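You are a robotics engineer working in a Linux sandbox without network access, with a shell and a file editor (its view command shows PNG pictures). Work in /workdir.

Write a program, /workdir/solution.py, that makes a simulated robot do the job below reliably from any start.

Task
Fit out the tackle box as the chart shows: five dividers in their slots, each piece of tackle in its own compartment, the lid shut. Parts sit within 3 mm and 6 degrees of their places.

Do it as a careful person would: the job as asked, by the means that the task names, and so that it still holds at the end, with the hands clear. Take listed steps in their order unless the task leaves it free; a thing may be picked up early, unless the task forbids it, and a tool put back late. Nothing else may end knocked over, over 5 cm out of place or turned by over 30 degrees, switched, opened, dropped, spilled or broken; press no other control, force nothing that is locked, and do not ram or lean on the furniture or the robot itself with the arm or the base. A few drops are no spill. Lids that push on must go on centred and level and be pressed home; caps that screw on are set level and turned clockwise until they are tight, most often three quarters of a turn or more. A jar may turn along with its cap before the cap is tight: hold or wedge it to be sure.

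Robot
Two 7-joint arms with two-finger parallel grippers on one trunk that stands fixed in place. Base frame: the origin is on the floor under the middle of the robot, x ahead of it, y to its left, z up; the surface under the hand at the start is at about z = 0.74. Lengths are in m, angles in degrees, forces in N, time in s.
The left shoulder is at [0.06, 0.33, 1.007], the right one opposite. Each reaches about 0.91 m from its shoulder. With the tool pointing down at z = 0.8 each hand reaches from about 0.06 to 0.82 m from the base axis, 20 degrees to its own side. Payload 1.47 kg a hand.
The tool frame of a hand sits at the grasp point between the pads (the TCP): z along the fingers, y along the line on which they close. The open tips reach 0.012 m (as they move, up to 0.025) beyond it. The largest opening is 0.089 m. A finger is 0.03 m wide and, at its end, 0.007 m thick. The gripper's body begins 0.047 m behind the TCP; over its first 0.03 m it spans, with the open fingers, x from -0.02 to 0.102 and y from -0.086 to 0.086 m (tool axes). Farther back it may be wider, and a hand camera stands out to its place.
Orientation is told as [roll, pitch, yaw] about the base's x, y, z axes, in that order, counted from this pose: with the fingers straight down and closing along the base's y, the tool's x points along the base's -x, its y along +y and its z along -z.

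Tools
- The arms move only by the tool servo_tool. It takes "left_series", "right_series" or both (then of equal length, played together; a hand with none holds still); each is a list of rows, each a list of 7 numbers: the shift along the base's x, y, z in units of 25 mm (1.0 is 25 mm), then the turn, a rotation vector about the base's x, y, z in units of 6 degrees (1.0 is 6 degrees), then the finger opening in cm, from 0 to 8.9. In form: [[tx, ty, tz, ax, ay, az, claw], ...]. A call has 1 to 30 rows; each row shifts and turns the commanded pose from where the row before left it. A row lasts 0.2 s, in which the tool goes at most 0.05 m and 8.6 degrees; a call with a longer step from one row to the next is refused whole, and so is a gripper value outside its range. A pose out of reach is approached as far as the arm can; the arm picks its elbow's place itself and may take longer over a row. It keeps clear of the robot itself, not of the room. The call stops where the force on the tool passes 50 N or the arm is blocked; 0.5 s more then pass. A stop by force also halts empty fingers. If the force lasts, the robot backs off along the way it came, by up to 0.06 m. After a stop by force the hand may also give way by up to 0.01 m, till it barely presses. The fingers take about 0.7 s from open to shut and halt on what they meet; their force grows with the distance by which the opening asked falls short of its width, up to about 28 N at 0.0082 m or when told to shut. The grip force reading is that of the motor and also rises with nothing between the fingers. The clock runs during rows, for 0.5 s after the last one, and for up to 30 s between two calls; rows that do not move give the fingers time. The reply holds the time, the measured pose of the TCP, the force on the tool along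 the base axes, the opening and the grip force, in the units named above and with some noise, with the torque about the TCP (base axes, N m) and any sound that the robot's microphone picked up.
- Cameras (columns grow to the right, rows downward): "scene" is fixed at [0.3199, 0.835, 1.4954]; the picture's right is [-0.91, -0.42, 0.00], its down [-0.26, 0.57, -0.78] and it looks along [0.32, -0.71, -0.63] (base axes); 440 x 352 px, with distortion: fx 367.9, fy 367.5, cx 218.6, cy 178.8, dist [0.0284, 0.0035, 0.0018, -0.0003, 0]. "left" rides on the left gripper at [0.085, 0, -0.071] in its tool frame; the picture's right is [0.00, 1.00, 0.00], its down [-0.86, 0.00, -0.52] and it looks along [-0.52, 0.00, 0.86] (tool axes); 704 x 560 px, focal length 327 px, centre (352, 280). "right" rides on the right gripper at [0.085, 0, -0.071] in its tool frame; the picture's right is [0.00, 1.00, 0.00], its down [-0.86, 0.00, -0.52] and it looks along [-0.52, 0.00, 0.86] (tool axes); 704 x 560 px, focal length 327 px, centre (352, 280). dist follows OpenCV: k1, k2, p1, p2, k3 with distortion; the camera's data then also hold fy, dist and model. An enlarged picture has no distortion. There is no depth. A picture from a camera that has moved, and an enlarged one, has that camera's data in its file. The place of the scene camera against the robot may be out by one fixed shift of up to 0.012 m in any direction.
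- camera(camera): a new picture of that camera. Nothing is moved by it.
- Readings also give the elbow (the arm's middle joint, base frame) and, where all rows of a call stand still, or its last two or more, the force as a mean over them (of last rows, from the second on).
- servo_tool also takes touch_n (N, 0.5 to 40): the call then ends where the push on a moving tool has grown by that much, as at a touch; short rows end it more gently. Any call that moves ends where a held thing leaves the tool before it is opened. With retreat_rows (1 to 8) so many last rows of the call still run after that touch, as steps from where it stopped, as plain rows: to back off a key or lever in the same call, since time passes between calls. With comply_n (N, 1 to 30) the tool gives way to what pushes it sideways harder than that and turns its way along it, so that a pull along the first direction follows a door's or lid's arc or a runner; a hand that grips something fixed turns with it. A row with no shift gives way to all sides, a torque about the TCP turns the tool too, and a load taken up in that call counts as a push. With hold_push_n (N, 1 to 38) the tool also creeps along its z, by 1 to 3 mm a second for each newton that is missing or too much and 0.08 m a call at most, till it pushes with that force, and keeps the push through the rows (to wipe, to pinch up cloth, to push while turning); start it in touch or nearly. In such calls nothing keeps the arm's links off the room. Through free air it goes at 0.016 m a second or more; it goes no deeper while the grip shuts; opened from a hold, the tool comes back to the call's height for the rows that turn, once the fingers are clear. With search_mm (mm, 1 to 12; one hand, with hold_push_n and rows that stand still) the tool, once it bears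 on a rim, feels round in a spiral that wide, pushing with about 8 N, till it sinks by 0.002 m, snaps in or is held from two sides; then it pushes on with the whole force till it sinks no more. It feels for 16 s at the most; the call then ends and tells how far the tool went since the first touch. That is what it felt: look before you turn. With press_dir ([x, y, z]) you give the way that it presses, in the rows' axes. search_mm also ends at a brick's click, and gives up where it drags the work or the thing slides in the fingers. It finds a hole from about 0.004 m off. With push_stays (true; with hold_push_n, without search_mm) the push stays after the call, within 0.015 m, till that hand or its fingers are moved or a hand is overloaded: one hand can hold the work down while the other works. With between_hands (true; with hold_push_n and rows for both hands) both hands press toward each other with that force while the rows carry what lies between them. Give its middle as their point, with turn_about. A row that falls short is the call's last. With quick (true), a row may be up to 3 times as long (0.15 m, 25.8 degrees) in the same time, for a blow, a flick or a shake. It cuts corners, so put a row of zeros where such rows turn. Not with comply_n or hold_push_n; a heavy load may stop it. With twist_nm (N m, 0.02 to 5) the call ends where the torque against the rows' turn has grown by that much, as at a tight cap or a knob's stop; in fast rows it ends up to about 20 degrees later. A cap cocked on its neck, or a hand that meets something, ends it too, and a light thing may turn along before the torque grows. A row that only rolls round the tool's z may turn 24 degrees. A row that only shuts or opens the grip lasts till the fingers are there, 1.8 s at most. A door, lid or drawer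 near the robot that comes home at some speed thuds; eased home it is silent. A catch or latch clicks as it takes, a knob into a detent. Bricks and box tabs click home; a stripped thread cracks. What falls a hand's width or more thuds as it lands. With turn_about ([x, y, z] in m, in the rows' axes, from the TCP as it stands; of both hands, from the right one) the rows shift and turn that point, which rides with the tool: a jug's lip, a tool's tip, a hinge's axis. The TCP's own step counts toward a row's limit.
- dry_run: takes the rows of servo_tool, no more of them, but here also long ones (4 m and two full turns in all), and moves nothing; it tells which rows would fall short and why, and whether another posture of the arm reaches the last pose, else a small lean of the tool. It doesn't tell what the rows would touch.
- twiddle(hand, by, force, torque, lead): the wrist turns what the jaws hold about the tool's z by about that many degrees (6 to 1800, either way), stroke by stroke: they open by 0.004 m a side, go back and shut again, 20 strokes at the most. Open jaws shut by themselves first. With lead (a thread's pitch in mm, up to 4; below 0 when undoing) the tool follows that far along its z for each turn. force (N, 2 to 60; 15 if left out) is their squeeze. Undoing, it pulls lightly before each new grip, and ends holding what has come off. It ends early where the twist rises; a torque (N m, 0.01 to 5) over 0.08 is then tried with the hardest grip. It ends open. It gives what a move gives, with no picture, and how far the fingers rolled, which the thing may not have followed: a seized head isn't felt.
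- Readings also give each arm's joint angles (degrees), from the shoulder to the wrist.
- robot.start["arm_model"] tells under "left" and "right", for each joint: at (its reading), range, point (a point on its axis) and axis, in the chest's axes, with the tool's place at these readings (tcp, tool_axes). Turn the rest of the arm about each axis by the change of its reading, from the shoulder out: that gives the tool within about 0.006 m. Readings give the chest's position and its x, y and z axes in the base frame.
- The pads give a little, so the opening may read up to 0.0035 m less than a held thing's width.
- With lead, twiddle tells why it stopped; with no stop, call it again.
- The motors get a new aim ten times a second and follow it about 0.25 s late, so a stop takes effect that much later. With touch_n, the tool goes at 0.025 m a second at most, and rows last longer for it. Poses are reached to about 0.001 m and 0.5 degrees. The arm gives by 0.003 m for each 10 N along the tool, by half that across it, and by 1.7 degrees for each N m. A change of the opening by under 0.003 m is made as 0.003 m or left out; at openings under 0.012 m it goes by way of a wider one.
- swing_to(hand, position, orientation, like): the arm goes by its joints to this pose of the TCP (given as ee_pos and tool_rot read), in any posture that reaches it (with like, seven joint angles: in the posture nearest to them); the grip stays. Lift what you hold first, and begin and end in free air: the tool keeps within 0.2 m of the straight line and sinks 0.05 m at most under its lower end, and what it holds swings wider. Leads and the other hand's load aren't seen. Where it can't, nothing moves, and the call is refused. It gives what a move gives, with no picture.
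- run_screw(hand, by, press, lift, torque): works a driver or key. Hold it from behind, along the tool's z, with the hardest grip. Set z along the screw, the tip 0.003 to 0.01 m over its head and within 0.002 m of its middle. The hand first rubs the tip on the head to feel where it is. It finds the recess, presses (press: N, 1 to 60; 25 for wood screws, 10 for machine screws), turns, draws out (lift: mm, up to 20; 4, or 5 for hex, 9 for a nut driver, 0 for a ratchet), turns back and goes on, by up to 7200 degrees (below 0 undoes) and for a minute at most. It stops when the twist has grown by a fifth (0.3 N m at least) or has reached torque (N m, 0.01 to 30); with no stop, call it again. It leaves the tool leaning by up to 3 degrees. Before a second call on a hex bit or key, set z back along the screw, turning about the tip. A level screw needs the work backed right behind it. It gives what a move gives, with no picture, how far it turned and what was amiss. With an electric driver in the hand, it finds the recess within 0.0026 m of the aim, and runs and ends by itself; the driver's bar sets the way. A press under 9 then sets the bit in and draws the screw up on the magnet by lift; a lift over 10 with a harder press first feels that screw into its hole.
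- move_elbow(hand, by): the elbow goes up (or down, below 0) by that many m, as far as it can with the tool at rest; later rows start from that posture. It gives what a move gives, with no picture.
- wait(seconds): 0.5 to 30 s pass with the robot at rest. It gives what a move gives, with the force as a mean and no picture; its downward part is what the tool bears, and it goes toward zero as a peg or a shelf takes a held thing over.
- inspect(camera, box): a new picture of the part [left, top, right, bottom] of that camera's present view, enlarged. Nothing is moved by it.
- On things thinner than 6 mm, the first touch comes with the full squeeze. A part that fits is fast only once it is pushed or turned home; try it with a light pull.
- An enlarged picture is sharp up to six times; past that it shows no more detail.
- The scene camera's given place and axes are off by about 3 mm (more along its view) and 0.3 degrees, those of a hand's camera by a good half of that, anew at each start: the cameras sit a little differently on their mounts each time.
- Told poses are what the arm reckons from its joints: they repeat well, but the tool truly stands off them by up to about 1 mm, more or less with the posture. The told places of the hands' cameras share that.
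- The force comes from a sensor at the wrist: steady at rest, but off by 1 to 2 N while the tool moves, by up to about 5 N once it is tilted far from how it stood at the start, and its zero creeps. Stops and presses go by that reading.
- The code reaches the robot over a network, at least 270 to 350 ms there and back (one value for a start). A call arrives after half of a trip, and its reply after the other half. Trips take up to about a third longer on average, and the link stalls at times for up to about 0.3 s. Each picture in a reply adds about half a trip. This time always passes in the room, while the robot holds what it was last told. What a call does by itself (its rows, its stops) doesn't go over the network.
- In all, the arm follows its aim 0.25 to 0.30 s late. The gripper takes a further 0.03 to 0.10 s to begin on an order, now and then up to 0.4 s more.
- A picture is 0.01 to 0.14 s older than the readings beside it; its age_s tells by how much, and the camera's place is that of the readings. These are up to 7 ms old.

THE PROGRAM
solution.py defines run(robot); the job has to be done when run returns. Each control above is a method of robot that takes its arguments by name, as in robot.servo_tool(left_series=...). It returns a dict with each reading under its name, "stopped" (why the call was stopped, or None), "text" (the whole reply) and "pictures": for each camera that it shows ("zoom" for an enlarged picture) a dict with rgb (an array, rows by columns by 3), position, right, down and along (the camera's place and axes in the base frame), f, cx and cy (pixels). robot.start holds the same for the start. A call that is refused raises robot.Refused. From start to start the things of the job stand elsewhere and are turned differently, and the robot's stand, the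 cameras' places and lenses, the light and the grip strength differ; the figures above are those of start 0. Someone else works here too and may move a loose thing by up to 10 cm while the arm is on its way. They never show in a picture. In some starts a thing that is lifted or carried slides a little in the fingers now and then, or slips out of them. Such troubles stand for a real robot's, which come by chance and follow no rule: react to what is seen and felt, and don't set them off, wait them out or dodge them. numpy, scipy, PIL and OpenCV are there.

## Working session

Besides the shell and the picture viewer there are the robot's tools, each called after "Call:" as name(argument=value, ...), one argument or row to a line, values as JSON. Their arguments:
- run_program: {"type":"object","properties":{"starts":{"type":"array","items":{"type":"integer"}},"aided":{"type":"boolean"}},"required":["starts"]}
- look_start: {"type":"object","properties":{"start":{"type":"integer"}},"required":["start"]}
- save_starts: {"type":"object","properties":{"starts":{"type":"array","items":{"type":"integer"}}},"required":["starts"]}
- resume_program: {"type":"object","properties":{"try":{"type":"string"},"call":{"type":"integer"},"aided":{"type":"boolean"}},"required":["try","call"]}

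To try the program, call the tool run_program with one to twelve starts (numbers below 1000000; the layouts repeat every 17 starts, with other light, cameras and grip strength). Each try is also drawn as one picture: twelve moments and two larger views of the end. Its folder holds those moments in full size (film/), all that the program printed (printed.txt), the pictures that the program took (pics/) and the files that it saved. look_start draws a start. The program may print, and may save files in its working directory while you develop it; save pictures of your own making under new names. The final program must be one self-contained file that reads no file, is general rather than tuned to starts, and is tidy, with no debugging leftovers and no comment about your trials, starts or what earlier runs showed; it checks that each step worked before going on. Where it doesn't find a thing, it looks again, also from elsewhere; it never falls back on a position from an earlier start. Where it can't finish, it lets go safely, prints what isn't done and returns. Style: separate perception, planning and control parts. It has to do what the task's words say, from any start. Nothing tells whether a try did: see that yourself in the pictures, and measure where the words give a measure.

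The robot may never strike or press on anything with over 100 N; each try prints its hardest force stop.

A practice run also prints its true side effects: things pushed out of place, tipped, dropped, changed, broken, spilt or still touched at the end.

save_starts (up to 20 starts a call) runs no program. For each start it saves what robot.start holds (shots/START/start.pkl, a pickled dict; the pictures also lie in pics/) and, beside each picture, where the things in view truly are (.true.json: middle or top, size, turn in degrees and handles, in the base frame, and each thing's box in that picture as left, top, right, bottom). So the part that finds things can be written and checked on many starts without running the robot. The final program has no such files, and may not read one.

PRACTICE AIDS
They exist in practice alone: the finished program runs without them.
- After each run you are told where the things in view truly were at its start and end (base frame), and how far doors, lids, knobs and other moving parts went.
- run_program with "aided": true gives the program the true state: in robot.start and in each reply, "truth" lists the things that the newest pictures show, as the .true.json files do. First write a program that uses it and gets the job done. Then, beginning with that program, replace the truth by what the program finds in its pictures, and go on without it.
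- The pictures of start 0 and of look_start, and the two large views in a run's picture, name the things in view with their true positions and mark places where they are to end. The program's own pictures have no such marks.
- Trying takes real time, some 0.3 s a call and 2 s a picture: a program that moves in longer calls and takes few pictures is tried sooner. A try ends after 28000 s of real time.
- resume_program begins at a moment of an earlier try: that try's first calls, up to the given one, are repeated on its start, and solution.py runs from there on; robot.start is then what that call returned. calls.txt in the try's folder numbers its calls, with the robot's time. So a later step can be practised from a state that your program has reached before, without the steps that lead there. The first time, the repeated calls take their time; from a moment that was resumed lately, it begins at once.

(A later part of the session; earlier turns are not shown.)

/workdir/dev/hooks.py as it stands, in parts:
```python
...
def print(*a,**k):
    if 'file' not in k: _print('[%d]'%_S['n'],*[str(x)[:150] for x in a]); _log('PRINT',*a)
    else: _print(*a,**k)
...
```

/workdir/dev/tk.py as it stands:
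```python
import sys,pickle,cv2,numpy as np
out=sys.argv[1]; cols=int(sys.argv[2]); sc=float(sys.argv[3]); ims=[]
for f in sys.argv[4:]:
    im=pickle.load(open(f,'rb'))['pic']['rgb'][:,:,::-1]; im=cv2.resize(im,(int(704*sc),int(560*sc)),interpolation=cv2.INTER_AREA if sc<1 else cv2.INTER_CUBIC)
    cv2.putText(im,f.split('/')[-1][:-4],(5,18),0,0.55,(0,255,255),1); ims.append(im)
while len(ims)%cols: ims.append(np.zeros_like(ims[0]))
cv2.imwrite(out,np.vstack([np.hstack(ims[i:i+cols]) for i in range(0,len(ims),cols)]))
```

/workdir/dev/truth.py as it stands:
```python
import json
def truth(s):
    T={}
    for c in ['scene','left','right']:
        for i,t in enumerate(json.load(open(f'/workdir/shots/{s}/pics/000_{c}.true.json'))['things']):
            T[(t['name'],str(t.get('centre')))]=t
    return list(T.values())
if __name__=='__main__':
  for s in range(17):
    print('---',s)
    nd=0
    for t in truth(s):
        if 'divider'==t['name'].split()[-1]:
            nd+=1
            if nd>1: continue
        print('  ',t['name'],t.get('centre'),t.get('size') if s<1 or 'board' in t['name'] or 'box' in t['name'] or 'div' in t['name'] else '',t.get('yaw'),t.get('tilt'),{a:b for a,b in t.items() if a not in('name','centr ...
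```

View /workdir/runs/012_start2/film.png

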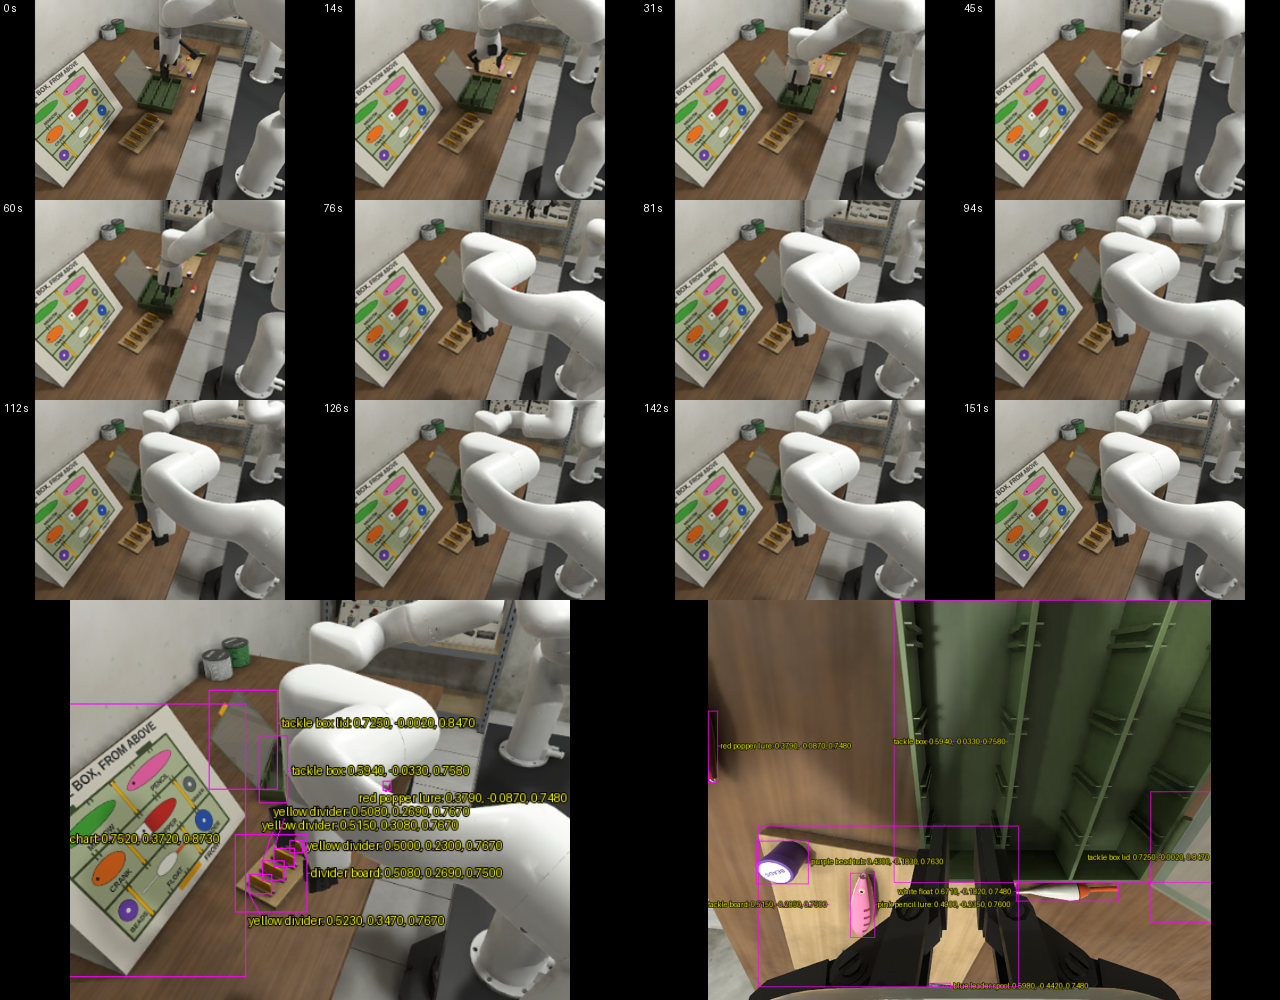

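```bash
cd /workdir && grep -v 'joints allow.*\]"\]$' runs/008_start2/log.txt | sed 's/"[a-z]* joints allow[^"]*", //; s/the force on the tool changed.*/touch/' | cut -c1-170 | tail -28 | grep -v "picked gap\|dry"; python3 - <<'EOF'
import sys; sys.path.insert(0,'dev')
from truth import truth
print([(round(t['centre'][2],3),t['tilt']) for s in range(17) for t in truth(s) if 'float' in t['name']])
EOF
python3 dev/tk.py dev/a.png 4 0.45 runs/008_start2/v{722,723,749,750,753,754,729,732}.pkl
```

```text
[750 1274s] in_hand True err [ 1.5 -1.6  1.1] yaw 0 tilt 0/0 moved 2.0mm 0.5deg gap 0.0223 box [0.5113 0.0133 0.7763]
[754 1279s] in_hand False err [-0.7 -0.5  1.8] yaw 0 tilt 0/0 moved 0.0mm 0.0deg gap 0.0223 box [0.5111 0.0126 0.7762]
[755 1282s] let go [ 0.516 -0.082  0.803] y-155 l1 F [-0.5, -0.1, -0.1]
[763 1295s] in_box sinker m0.60 err [-5.   1.2  7. ] yaw 0 tilt 15/0 off [-5.1 -0.1  7.2] [760, 763]
[769 1304s] inspect bead tub m0.91 err [0.6 0.4 0. ] yaw 0 tilt 0/0 [766, 769]
[770 1304s] choose right bead tub [ 0.431 -0.183  0.79 ] y-117 l0 open 44/26 -> [0.452 0.104 0.801] y93 l0 drop 20
[772 1310s] confirm bead tub m0.94 err [0.6 0.5 0. ] yaw 0 tilt 0/0
[781 1322s] in_hand True err [ 0.3  0.3 -0.6] yaw 0 tilt 0/0 moved 0.8mm 0.2deg gap 0.0264 box [0.5107 0.0122 0.7749]
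[782 1326s] let go [0.452 0.104 0.802] y-114 l1 F [-0.6, -0.1, 0.7]
[792 1347s] in_box bead tub m0.77 err [-0.3  1.4  5. ] yaw 0 tilt 11/0 off [-0.7  0.7  4.5] [789, 792]
[799 1358s] inspect float m0.81 err [ 0.6  0.5 -0.7] yaw -0 tilt 7/19 [796, 799]
[800 1358s] choose right float [ 0.677 -0.179  0.768] y-154 l0 open 35/17 -> [0.456 0.02  0.797] y93 l7 drop 26
[805 1374s] confirm float m0.83 err [ 0.4  0.3 -0.7] yaw -0 tilt 7/19
[814 1389s] in_hand True err [ 0.6 -0.7  1.2] yaw -0 tilt 1/17 moved 2.2mm 1.1deg gap 0.018 box [0.5105 0.0126 0.7768]
[815 1392s] let go [0.456 0.019 0.799] y93 l8 F [-0.6, 0.0, 0.9]
[823 1408s] in_box float m0.81 err [ 0.1 -1.   3.1] yaw -1 tilt 9/19 off [-1.1  8.4  3.9] [820, 823]
[829 1417s] inspect leader spool m0.91 err [0.6 0.6 0. ] yaw 0 tilt 0/0 [826, 829]
[830 1417s] choose right leader spool [ 0.599 -0.441  0.77 ] y-144 l0 open 60/42 -> [ 0.462 -0.065  0.795] y3 l0 drop 22
[832 1425s] confirm leader spool m0.93 err [0.6 0.5 0. ] yaw 0 tilt 0/0
[841 1438s] in_hand True err [0.7 0.3 0.4] yaw 0 tilt 4/0 moved 0.2mm 3.9deg gap 0.042 box [0.5112 0.0129 0.7764]
[842 1441s] let go [ 0.46  -0.067  0.804] y-139 l4 F [-0.8, -0.1, 0.5]
[850 1453s] in_box leader spool m0.89 err [0.5 0.1 3.7] yaw 0 tilt 2/0 off [-1.7 -2.5  4.6] [847, 850]
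[853 1469s] PRINT Not done: the divider in lane 1, slot 1; the divider in lane 1, slot 4; the divider in lane 2, slot 2; the minnow; the lid.
[(0.748, 19), (0.749, 33), (0.748, 19), (0.748, 19), (0.76, 19), (0.76, 9), (0.76, 19), (0.748, 19), (0.748, 19), (0.751, 21), (0.748, 19), (0.748, 19), (0.751, 11), (0.748, 19), (0.748, 19), (0.748, 19), (0.748, 19)]
```

View /workdir/dev/a.png

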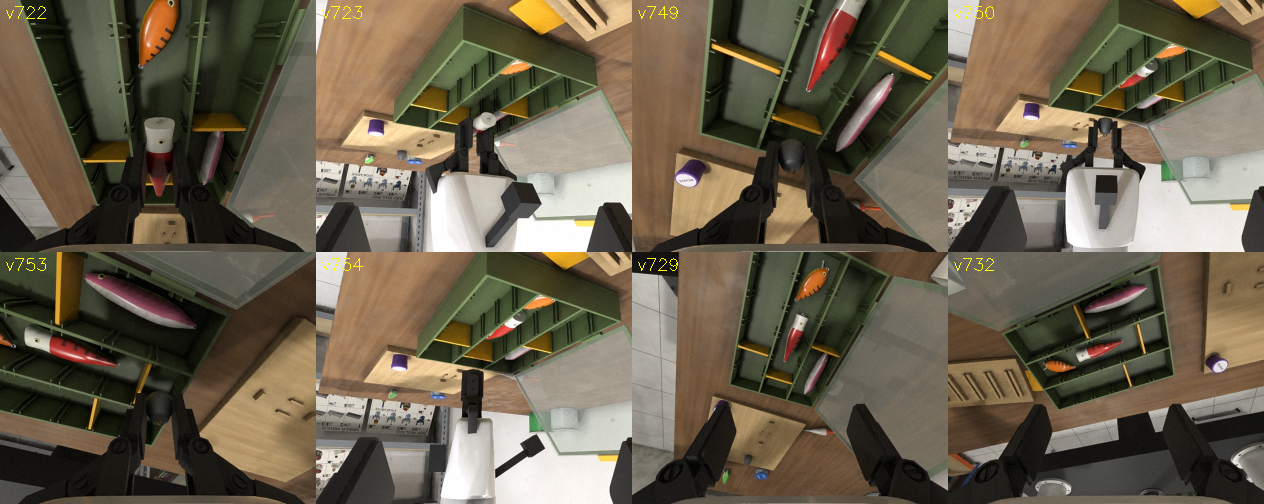

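```bash
cd /workdir && wc src/*.py dev/*.py && cat src/a_head.py src/b_models.py src/c_view.py
```

```text
   125    446   4019 src/a_head.py
   251   1394  10548 src/b_models.py
    82    416   4091 src/c_view.py
   127    780   6331 src/d_box.py
   309   2002  16517 src/e_things.py
   121    681   6104 src/f_chart.py
    99    511   4697 src/j_plan.py
   301   1873  14597 src/k_scene.py
   101    823   5841 src/l_moves.py
   164    730   7130 src/m_control.py
   206   1200  10612 src/n_scout.py
   146    690   7459 src/p_handle.py
   163    603   6854 src/q_job.py
    42    113   2112 dev/ba0.py
    26     70   1279 dev/base.py
    28     88   1289 dev/colstat.py
    20     74   1162 dev/data.py
    37     99   2355 dev/e1.py
    13     33    879 dev/e2.py
    36     89   2734 dev/e3.py
    43    139   2605 dev/e4.py
    85    353   5845 dev/hooks.py
  2195  12149 104800 dev/lib.py
    13     30    645 dev/mont.py
    15     61    675 dev/t_box.py
    14     45    773 dev/t_chart.py
    21     87   1400 dev/t_col.py
    13     35    860 dev/t_div.py
    22     67   1517 dev/t_fit.py
    31    130   1880 dev/t_plan.py
    16     95   1267 dev/t_search.py
    14     50    968 dev/t_top.py
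     8     34    506 dev/tile.py
     7     28    515 dev/tk.py
    16     62    717 dev/truth.py
    17     48   1113 dev/util.py
    15     44    946 dev/vis.py
    36    128   2226 dev/wb.py
    14     38    879 dev/x1.py
    28     73   1742 dev/x2.py
    27     80   1816 dev/x3.py
    16     45    955 dev/x4.py
  5063  26536 251260 total
"""Fits out a tackle box as its chart shows: dividers, then tackle, then the lid.

The file has five parts: geometry, the models of the things, perception, planning, control, and the job itself.
Lengths are in metres and angles in degrees.
"""
import heapq
from dataclasses import dataclass, field, replace
from functools import cached_property, lru_cache
from itertools import islice, product

import cv2
import numpy as np
from scipy import ndimage
from scipy.optimize import least_squares, linear_sum_assignment
from scipy.spatial import ConvexHull
from scipy.spatial.transform import Rotation

# ======================================================================================================================
# Geometry
# ======================================================================================================================

UP = np.array([0.0, 0.0, 1.0])
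FINGERS_DOWN = np.diag([-1.0, 1.0, -1.0])


def turn(vector):
    """The rotation matrix of a rotation vector."""
    return cv2.Rodrigues(np.radians(np.asarray(vector, float)))[0]


def turn_vector(matrix):
    return Rotation.from_matrix(matrix).as_rotvec(degrees=True)


def spin(yaw):
    return turn(UP * yaw)


def unit(vector):
    return np.asarray(vector, float) / np.linalg.norm(vector)


def wrap(angle, period=360.0):
    return (angle + period / 2) % period - period / 2


def cross(a, b):
    return np.array([a[1] * b[2] - a[2] * b[1], a[2] * b[0] - a[0] * b[2], a[0] * b[1] - a[1] * b[0]])


def angle_between(a, b):
    return float(np.degrees(np.arctan2(np.linalg.norm(cross(a, b)), np.dot(a, b))))


def heading(vector):
    return float(np.degrees(np.arctan2(vector[1], vector[0])))


def swing(source, target):
    """The shortest rotation vector that takes one direction to another."""
    axis = cross(source, target)
    return axis / max(np.linalg.norm(axis), 1e-12) * angle_between(source, target)


def grid(*axes):
    return np.stack(np.meshgrid(*axes, indexing="ij"), -1).reshape(-1, len(axes))


@dataclass(frozen=True, eq=False)
class Pose:
    """A frame: its origin p and the matrix R whose columns are its axes."""
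    p: np.ndarray = field(default_factory=lambda: np.zeros(3))
    R: np.ndarray = field(default_factory=lambda: np.eye(3))

    def __matmul__(self, other):
        return Pose(self.p + self.R @ other.p, self.R @ other.R)

    def inverse(self):
        return Pose(-self.R.T @ self.p, self.R.T)

    def apply(self, points):
        return np.asarray(points, float) @ self.R.T + self.p

    def local(self, points):
        return (np.asarray(points, float) - self.p) @ self.R

    def shifted(self, vector):
        return Pose(self.p + vector, self.R)

    def turned(self, vector):
        """Turned about its own origin by a rotation vector given in the base's axes."""
        return Pose(self.p, turn(vector) @ self.R)

    def raised(self, height):
        return self.shifted(UP * height)

    def at_height(self, z):
        return self.raised(z - self.p[2])

    def turned_about(self, point, vector):
        return Pose(point + turn(vector) @ (self.p - point), turn(vector) @ self.R)

    def apart(self, other):
        """The distance and the angle between two poses."""
        return float(np.linalg.norm(self.p - other.p)), float(np.linalg.norm(turn_vector(self.R @ other.R.T)))

    @property
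    def yaw(self):
        return heading(self.R[:, 0])


def level_pose(x, y, z, yaw):
    return Pose(np.array([x, y, z], float), spin(yaw))


def tool_pose(position, yaw=0.0, pitch=0.0, roll=0.0):
    """A tool pose with the fingers down; a positive pitch swings the finger tips toward the hand camera's side."""
    return Pose(np.array(position, float), spin(yaw) @ turn([0, pitch, 0]) @ turn([roll, 0, 0]) @ FINGERS_DOWN)


def lean_and_yaw(matrix):
    """Splits a tool's orientation into a yaw of the upright tool and a lean (a rotation vector) after it."""
    lean = swing(-UP, matrix[:, 2])
    return lean, heading((turn(-lean) @ matrix @ FINGERS_DOWN)[:, 0])


# ======================================================================================================================
# Models of the things and of the hand
# ======================================================================================================================

TABLE_Z = 0.74
WORK_AREA = np.array([[0.15, -0.75], [0.92, 0.6]])

# The box's frame lies in the middle of its rim, x toward the hinge and y to the left.
BOX_HALF = np.array([0.0825, 0.116])
BOX_HEIGHT = 0.036
WALL = 0.003
LANES, SLOTS = 3, 5
LANE_PITCH = (2 * BOX_HALF[0] - WALL) / LANES
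SLOT_PITCH = 2 * (BOX_HALF[1] - WALL) / (SLOTS + 1)
RIM_Z = TABLE_Z + BOX_HEIGHT
FLOOR_Z = TABLE_Z + WALL


def lane_x(lane):
    """Lanes count from the front."""
    return (lane - (LANES - 1) / 2) * LANE_PITCH


def slot_y(slot):
    """Slots count from 1 at the left; 0 and SLOTS + 1 are the end walls."""
    return ((SLOTS + 1) / 2 - slot) * SLOT_PITCH


WIDE_OPEN = 0.0888
CAMERA = Pose(np.array([0.085, 0.0, -0.071]), turn([0, -31.1, 0]) @ spin(90))


def tip_reach(gap):
    """How far the finger tips stand out beyond the TCP; they swing on links."""
    return float(np.sqrt(0.055 ** 2 - (gap / 2 - 0.009) ** 2)) - 0.0299


@dataclass(frozen=True, eq=False)
class Block:
    """A cuboid: the pose of its middle and its half sizes."""
    pose: Pose
    half: np.ndarray

    @staticmethod
    def spanning(low, high, frame=Pose()):
        low, high = np.array(low, float), np.array(high, float)
        return Block(frame @ Pose((low + high) / 2), np.abs(high - low) / 2)

    def moved(self, frame):
        return Block(frame @ self.pose, self.half)

    def distance(self, points):
        excess = np.abs(self.pose.local(points)) - self.half
        return np.linalg.norm(np.maximum(excess, 0), axis=-1) + np.minimum(excess.max(-1), 0)

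    def entry(self, origin, rays):
        """After how many of its lengths each ray from the origin enters the block; infinite where it misses."""
        start, along = self.pose.local(origin), rays @ self.pose.R + 1e-12
        first, second = (-self.half - start) / along, (self.half - start) / along
        near, far = np.minimum(first, second).max(-1), np.maximum(first, second).min(-1)
        return np.where((near <= far) & (near > 0), near, np.inf)

    def grown(self, margin):
        return Block(self.pose, self.half + margin)

    def corners(self):
        return self.pose.apply(grid([-1, 1], [-1, 1], [-1, 1]) * self.half)

    def surface(self, spacing):
        points = grid(*(np.linspace(-1, 1, int(np.ceil(2 * half / spacing)) + 1) for half in self.half))
        return self.pose.apply(points[np.abs(points).max(1) > 0.999] * self.half)


def finger_blocks(gap):
    """The fingers in the tool frame: a plate with a narrower bar on its back."""
    tip, pad = tip_reach(gap), gap / 2
    return [Block.spanning((-width, side * (pad + inner), tip - low), (width, side * (pad + outer), tip - 0.044))
            for side in (-1, 1) for width, inner, outer, low in ((0.015, 0, 0.007, 0), (0.009, 0.007, 0.0135, 0.005))]


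def body_blocks(gap):
    """The rest of the hand in the tool frame: links, housing, wrist and camera."""
    tip, pad, elbow = tip_reach(gap), gap / 2, 0.054 + 0.37 * gap
    blocks = [Block.spanning((-0.027, -0.054, -0.045), (0.027, 0.054, -0.080)),
              Block.spanning((-0.057, -0.050, -0.080), (0.045, 0.050, -0.150)),
              Block.spanning((-0.050, -0.050, -0.150), (0.050, 0.050, -0.290)),
              Block.spanning((0.045, -0.016, -0.064), (0.104, 0.016, -0.125))]
    for side in (-1, 1):
        blocks += [Block.spanning((-0.015, side * pad, tip - 0.039), (0.015, side * (pad + 0.018), tip - 0.070)),
                   Block.spanning((-0.009, side * pad, tip - 0.049), (0.009, side * (pad + 0.028), tip - 0.070)),
                   Block.spanning((-0.008, side * pad, tip - 0.057), (0.008, side * (pad + 0.038), tip - 0.080)),
                   Block.spanning((-0.008, side * 0.04, tip - 0.066), (0.008, side * elbow, tip - 0.095))]
    return blocks


def hand_blocks(tool, gap):
    return [block.moved(tool) for block in finger_blocks(gap) + body_blocks(gap)]


def wall_blocks(box):
    """The box's floor and walls."""
    x, y = BOX_HALF
    spans = [((-x, -y, -BOX_HEIGHT), (x, y, WALL - BOX_HEIGHT))]
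    spans += [((middle - WALL / 2, -y, -BOX_HEIGHT), (middle + WALL / 2, y, 0))
              for middle in lane_x(np.arange(LANES + 1) - 0.5)]
    spans += [((-x, side * y, -BOX_HEIGHT), (x, side * (y - WALL), 0)) for side in (-1, 1)]
    return [Block.spanning(low, high, box) for low, high in spans]


def rib_blocks(box):
    """The pairs of ribs that form the slots."""
    return [Block(box @ Pose(np.array([x, y, -BOX_HEIGHT / 2 - 0.001])), np.array([0.0045, 0.004, BOX_HEIGHT / 2]))
            for x, y in grid(lane_x(np.arange(LANES + 1) - 0.5), slot_y(np.arange(1, SLOTS + 1)))]


LID_OPEN = 125.0
HINGE = np.array([0.084, 0.0, 0.001])
LID_LENGTH, TAB_END = 0.167, 0.180


def lid_frame(box, angle):
    """The lid's frame: the origin on the hinge, the lid along -x."""
    return box @ Pose(HINGE, turn([0, angle, 0]))


def lid_blocks(box, angle=LID_OPEN):
    frame = lid_frame(box, angle)
    return [Block.spanning((0, -BOX_HALF[1], -0.001), (-LID_LENGTH, BOX_HALF[1], 0.003), frame),
            Block.spanning((-LID_LENGTH, -0.02, -0.001), (-TAB_END, 0.02, 0.004), frame)]


def spindle(profile, flatness=1.0):
    """Points on a body along x, from its half widths in mm at places along it."""
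    angles = np.linspace(0, 2 * np.pi, 16, endpoint=False)
    return np.array([(x, width * np.cos(angle), flatness * width * np.sin(angle))
                     for x, width in profile.items() for angle in angles]) / 1000


def drum(profile):
    """Points on a body round z, from its radii in mm at heights along it."""
    angles = np.linspace(0, 2 * np.pi, 32, endpoint=False)
    return np.array([(radius * np.cos(angle), radius * np.sin(angle), z)
                     for z, radius in profile.items() for angle in angles]) / 1000


def slab(*size):
    return grid([-1, 1], [-1, 1], [-1, 1]) * size / 2000


def lure(profile):
    return spindle(profile, 8 / max(profile.values()))


@dataclass(frozen=True, eq=False)
class Kind:
    """A kind of thing: its convex parts, and the ranges of hue, saturation and value of its own colour.

    A long thing has x toward its head or its white stem, a round one z along its axis, a plate y through its faces.
    """
    name: str
    form: str
    parts: tuple
    colour: tuple
    mottled: bool = True
    waist: float = 0.0
    mark: float = 0.0
    coloured: float = 0.4
    bite: float = 0.0055

    @cached_property
    def points(self):
        return np.concatenate(self.parts)

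    @cached_property
    def half(self):
        return np.abs(self.points).max(0)

    @cached_property
    def faces(self):
        return [np.unique(ConvexHull(part).equations.round(6), axis=0) for part in self.parts]

    @cached_property
    def skin(self):
        """Points all over the thing."""
        if self.form == "plate":
            return Block(Pose(), self.half).surface(0.006)
        return self.points[::2]

    def resting(self, pose, z):
        """The pose at that height at which the thing's lowest point lies on the level z."""
        return pose.raised(z - pose.apply(self.points)[:, 2].min())


MINNOW = Kind("minnow", "long", (lure({45: 2, 38: 5.5, 30: 8.3, 20: 9.9, 10: 10.2, 0: 9.6, -10: 8.2, -45: 2}),),
              ((100, 150), (0.3, 1), (0.12, 1)), waist=0.008)
PENCIL = Kind("pencil", "long", (lure({46: 2.5, 38: 5.5, 28: 8, 15: 9.8, 0: 10.5, -12: 10.5, -24: 9.3, -35: 6.3,
                                       -46: 2}),), ((300, 345), (0.16, 1), (0.15, 1)), waist=-0.003)
CRANK = Kind("crank", "long", (lure({27: 2, 23: 7.5, 17: 10.8, 10: 12.3, 3: 12.5, -6: 11, -15: 7.5, -27: 2}),),
             ((19, 31), (0.62, 1), (0.2, 1)), waist=0.004)
POPPER = Kind("popper", "long", (lure({40: 11, 10: 11.5, 0: 11, -10: 9.3, -20: 7, -40: 2.3}),),
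              ((347, 369), (0.42, 1), (0.12, 1)), waist=0.005, mark=-0.005)
FLOAT = Kind("float", "long", (spindle({27: 1.3, 10: 4.8, -2: 7.5, -10: 8.5, -15: 8.5, -22: 6, -26: 2}),
                               spindle({50: 1.3, 20: 1.3}), spindle({-20: 2, -50: 2})),
             ((6, 20), (0.58, 1), (0.2, 1)), waist=-0.006, mark=-0.026, coloured=0.12)
SINKER = Kind("sinker", "round", (drum({-11.5: 10, -9.5: 11, -3: 10, 4: 7.3, 8.5: 3}),),
              ((0, 360), (0, 0.17), (0.1, 0.62)), bite=0.0065)
TUB = Kind("bead tub", "round", (drum({-11: 12, 5.5: 12}), drum({5.5: 13, 11: 13})), ((240, 290), (0.3, 1), (0.08, 1)),
           coloured=0.2, bite=-0.002)
SPOOL = Kind("leader spool", "round", (drum({-8: 21, 8: 21}),), ((200, 235), (0.35, 1), (0.1, 1)), bite=0.002)
TACKLE = (MINNOW, PENCIL, CRANK, POPPER, SINKER, TUB, FLOAT, SPOOL)

DIVIDER = Kind("divider", "plate", (slab(50, 3, 31),), ((32, 50), (0.66, 1), (0.12, 1)), mottled=False,
               bite=0.001)
DIVIDER_COUNT = 5
DRAWING_HALF = np.array([0.1125, 0.16])
TABLE_WOOD = ((14, 30), (0.12, 0.65), (0.12, 1))
LIGHT_WOOD = ((30, 45), (0.15, 1), (0.15, 1))
BOARD = Kind("tackle board", "board", (slab(220, 230, 12),), LIGHT_WOOD, mottled=False)
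RACK = Kind("divider rack", "board", (slab(100, 200, 12),), LIGHT_WOOD, mottled=False)
BOARD_Z = TABLE_Z + 2 * BOARD.half[2]

TABLE = Block.spanning((0.1, -1.5, 0), (1.5, 1.5, TABLE_Z))
RACK_PITCH = 0.04


def board_blocks(board):
    """The tackle board with the rails and pegs of its cradle."""
    top = BOARD.half[2]
    return ([Block(board, BOARD.half)]
            + [Block.spanning((x - 0.002, 0.029, top), (x + 0.002, 0.053, top + 0.005), board) for x in (0.018, 0.038)]
            + [Block.spanning((0.022, y - 0.003, top), (0.036, y + 0.003, top + 0.007), board) for y in (0.007, 0.09)])


def rack_places(rack):
    """The poses in which dividers stand in the rack."""
    return [rack @ Pose(np.array([0, RACK_PITCH * (place - (DIVIDER_COUNT - 1) / 2), RACK.half[2] + DIVIDER.half[2]]))
            for place in range(DIVIDER_COUNT)]


def rack_blocks(rack):
    """The rack with a pair of rails at each place."""
    low = -DIVIDER.half[2]
    return [Block(rack, RACK.half)] + [
        Block.spanning((-0.029, side * 0.0025, low), (0.029, side * 0.0065, low + 0.008), place)
        for place in rack_places(rack) for side in (-1, 1)]


def divider_seat(box, lane, slot):
    return box @ Pose(np.array([lane_x(lane), slot_y(slot), WALL - BOX_HEIGHT + DIVIDER.half[2]]))


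# ======================================================================================================================
# Perception
# ======================================================================================================================

TINTS = 80


def white_point(picture):
    """A camera's colour cast, from the pale parts of one of its pictures."""
    rgb = cv2.GaussianBlur(np.asarray(picture["rgb"], np.float32) / 255, (0, 0), 1.5).reshape(-1, 3)
    high, low = rgb.max(1), rgb.min(1)
    pale = rgb[(high > 0.35) & (high < 0.95) & (low > 0.78 * high)]
    white = np.median(pale, 0) if len(pale) > 500 else np.ones(3, np.float32)
    return white / white.mean()


class View:
    """A hand camera's picture with the camera's pose, corrected for its colour cast and the error of its mount."""

    def __init__(self, picture, mount_error=Pose(), white=1.0, hands=()):
        axes = np.column_stack([picture["right"], picture["down"], picture["along"]])
        self.told = Pose(np.array(picture["position"], float), Rotation.from_matrix(axes).as_matrix())
        self.camera = self.told @ mount_error
        self.focal = float(picture["f"])
        self.centre = np.array([picture["cx"], picture["cy"]], float) - 0.5
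        self.rgb = np.asarray(picture["rgb"], np.float32) / 255 / white
        self.hue, self.sat, self.val = cv2.split(cv2.cvtColor(cv2.GaussianBlur(self.rgb, (0, 0), 0.8),
                                                              cv2.COLOR_RGB2HSV))
        self.hands, self._masks = list(hands), {}

    @cached_property
    def tint(self):
        """Each pixel's colour, apart from its brightness, as two indices below TINTS."""
        level = np.log(cv2.GaussianBlur(self.rgb, (0, 0), 0.8) + 0.04)
        return np.clip((level[..., [0, 2]] - level[..., [1]]) / 0.03 + TINTS / 2, 0, TINTS - 1).astype(np.uint8)

    def project(self, points):
        local = self.camera.local(points)
        return local[..., :2] / np.maximum(local[..., 2:], 1e-3) * self.focal + self.centre

    def rays(self, pixels):
        flat = (np.asarray(pixels, float) - self.centre) / self.focal
        return np.concatenate([flat, np.ones_like(flat[..., :1])], -1) @ self.camera.R.T

    def on_level(self, pixels, z):
        rays = self.rays(pixels)
        return self.camera.p + rays * (z - self.camera.p[2]) / np.minimum(rays[..., 2:], -1e-3)

    def sample(self, image, points, outside=0.0):
        """The image's values where the points appear."""
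        pixels = self.project(points)
        return ndimage.map_coordinates(np.asarray(image, np.float32), [pixels[..., 1], pixels[..., 0]], order=1,
                                       cval=outside)

    def hidden(self, pixels, depth, blocks=()):
        """Which pixels lie outside the picture, or show a hand or one of the blocks nearer than the depth."""
        rays, size = self.rays(pixels), np.array(self.val.shape[::-1])
        result = ((pixels < 2) | (pixels > size - 3)).any(-1)
        for block in [*self.hands, *blocks]:
            result |= block.grown(0.0015).entry(self.camera.p, rays) < depth
        return result

    def pixel(self, point):
        return np.clip(np.round(self.project(point)), 0, np.array(self.val.shape[::-1]) - 1).astype(int)

    def faces(self, point, radius):
        """Whether a ball round the point comes into the picture."""
        depth = self.depth(point)
        return depth > 0.04 and np.linalg.norm(self.project(point) - self.pixel(point)) < radius * self.focal / depth

    def depth(self, point):
        return self.camera.local(point)[..., 2]

    def colour(self, hue, sat=(0, 1), val=(0, 1)):
        """The mask of pixels within the given ranges."""
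        if (hue, sat, val) not in self._masks:
            self._masks[hue, sat, val] = (((self.hue - hue[0]) % 360 <= hue[1] - hue[0]) & (self.sat >= sat[0])
                                          & (self.sat <= sat[1]) & (self.val >= val[0])
                                          & (np.minimum(self.val, 1) <= val[1]))
        return self._masks[hue, sat, val]
```

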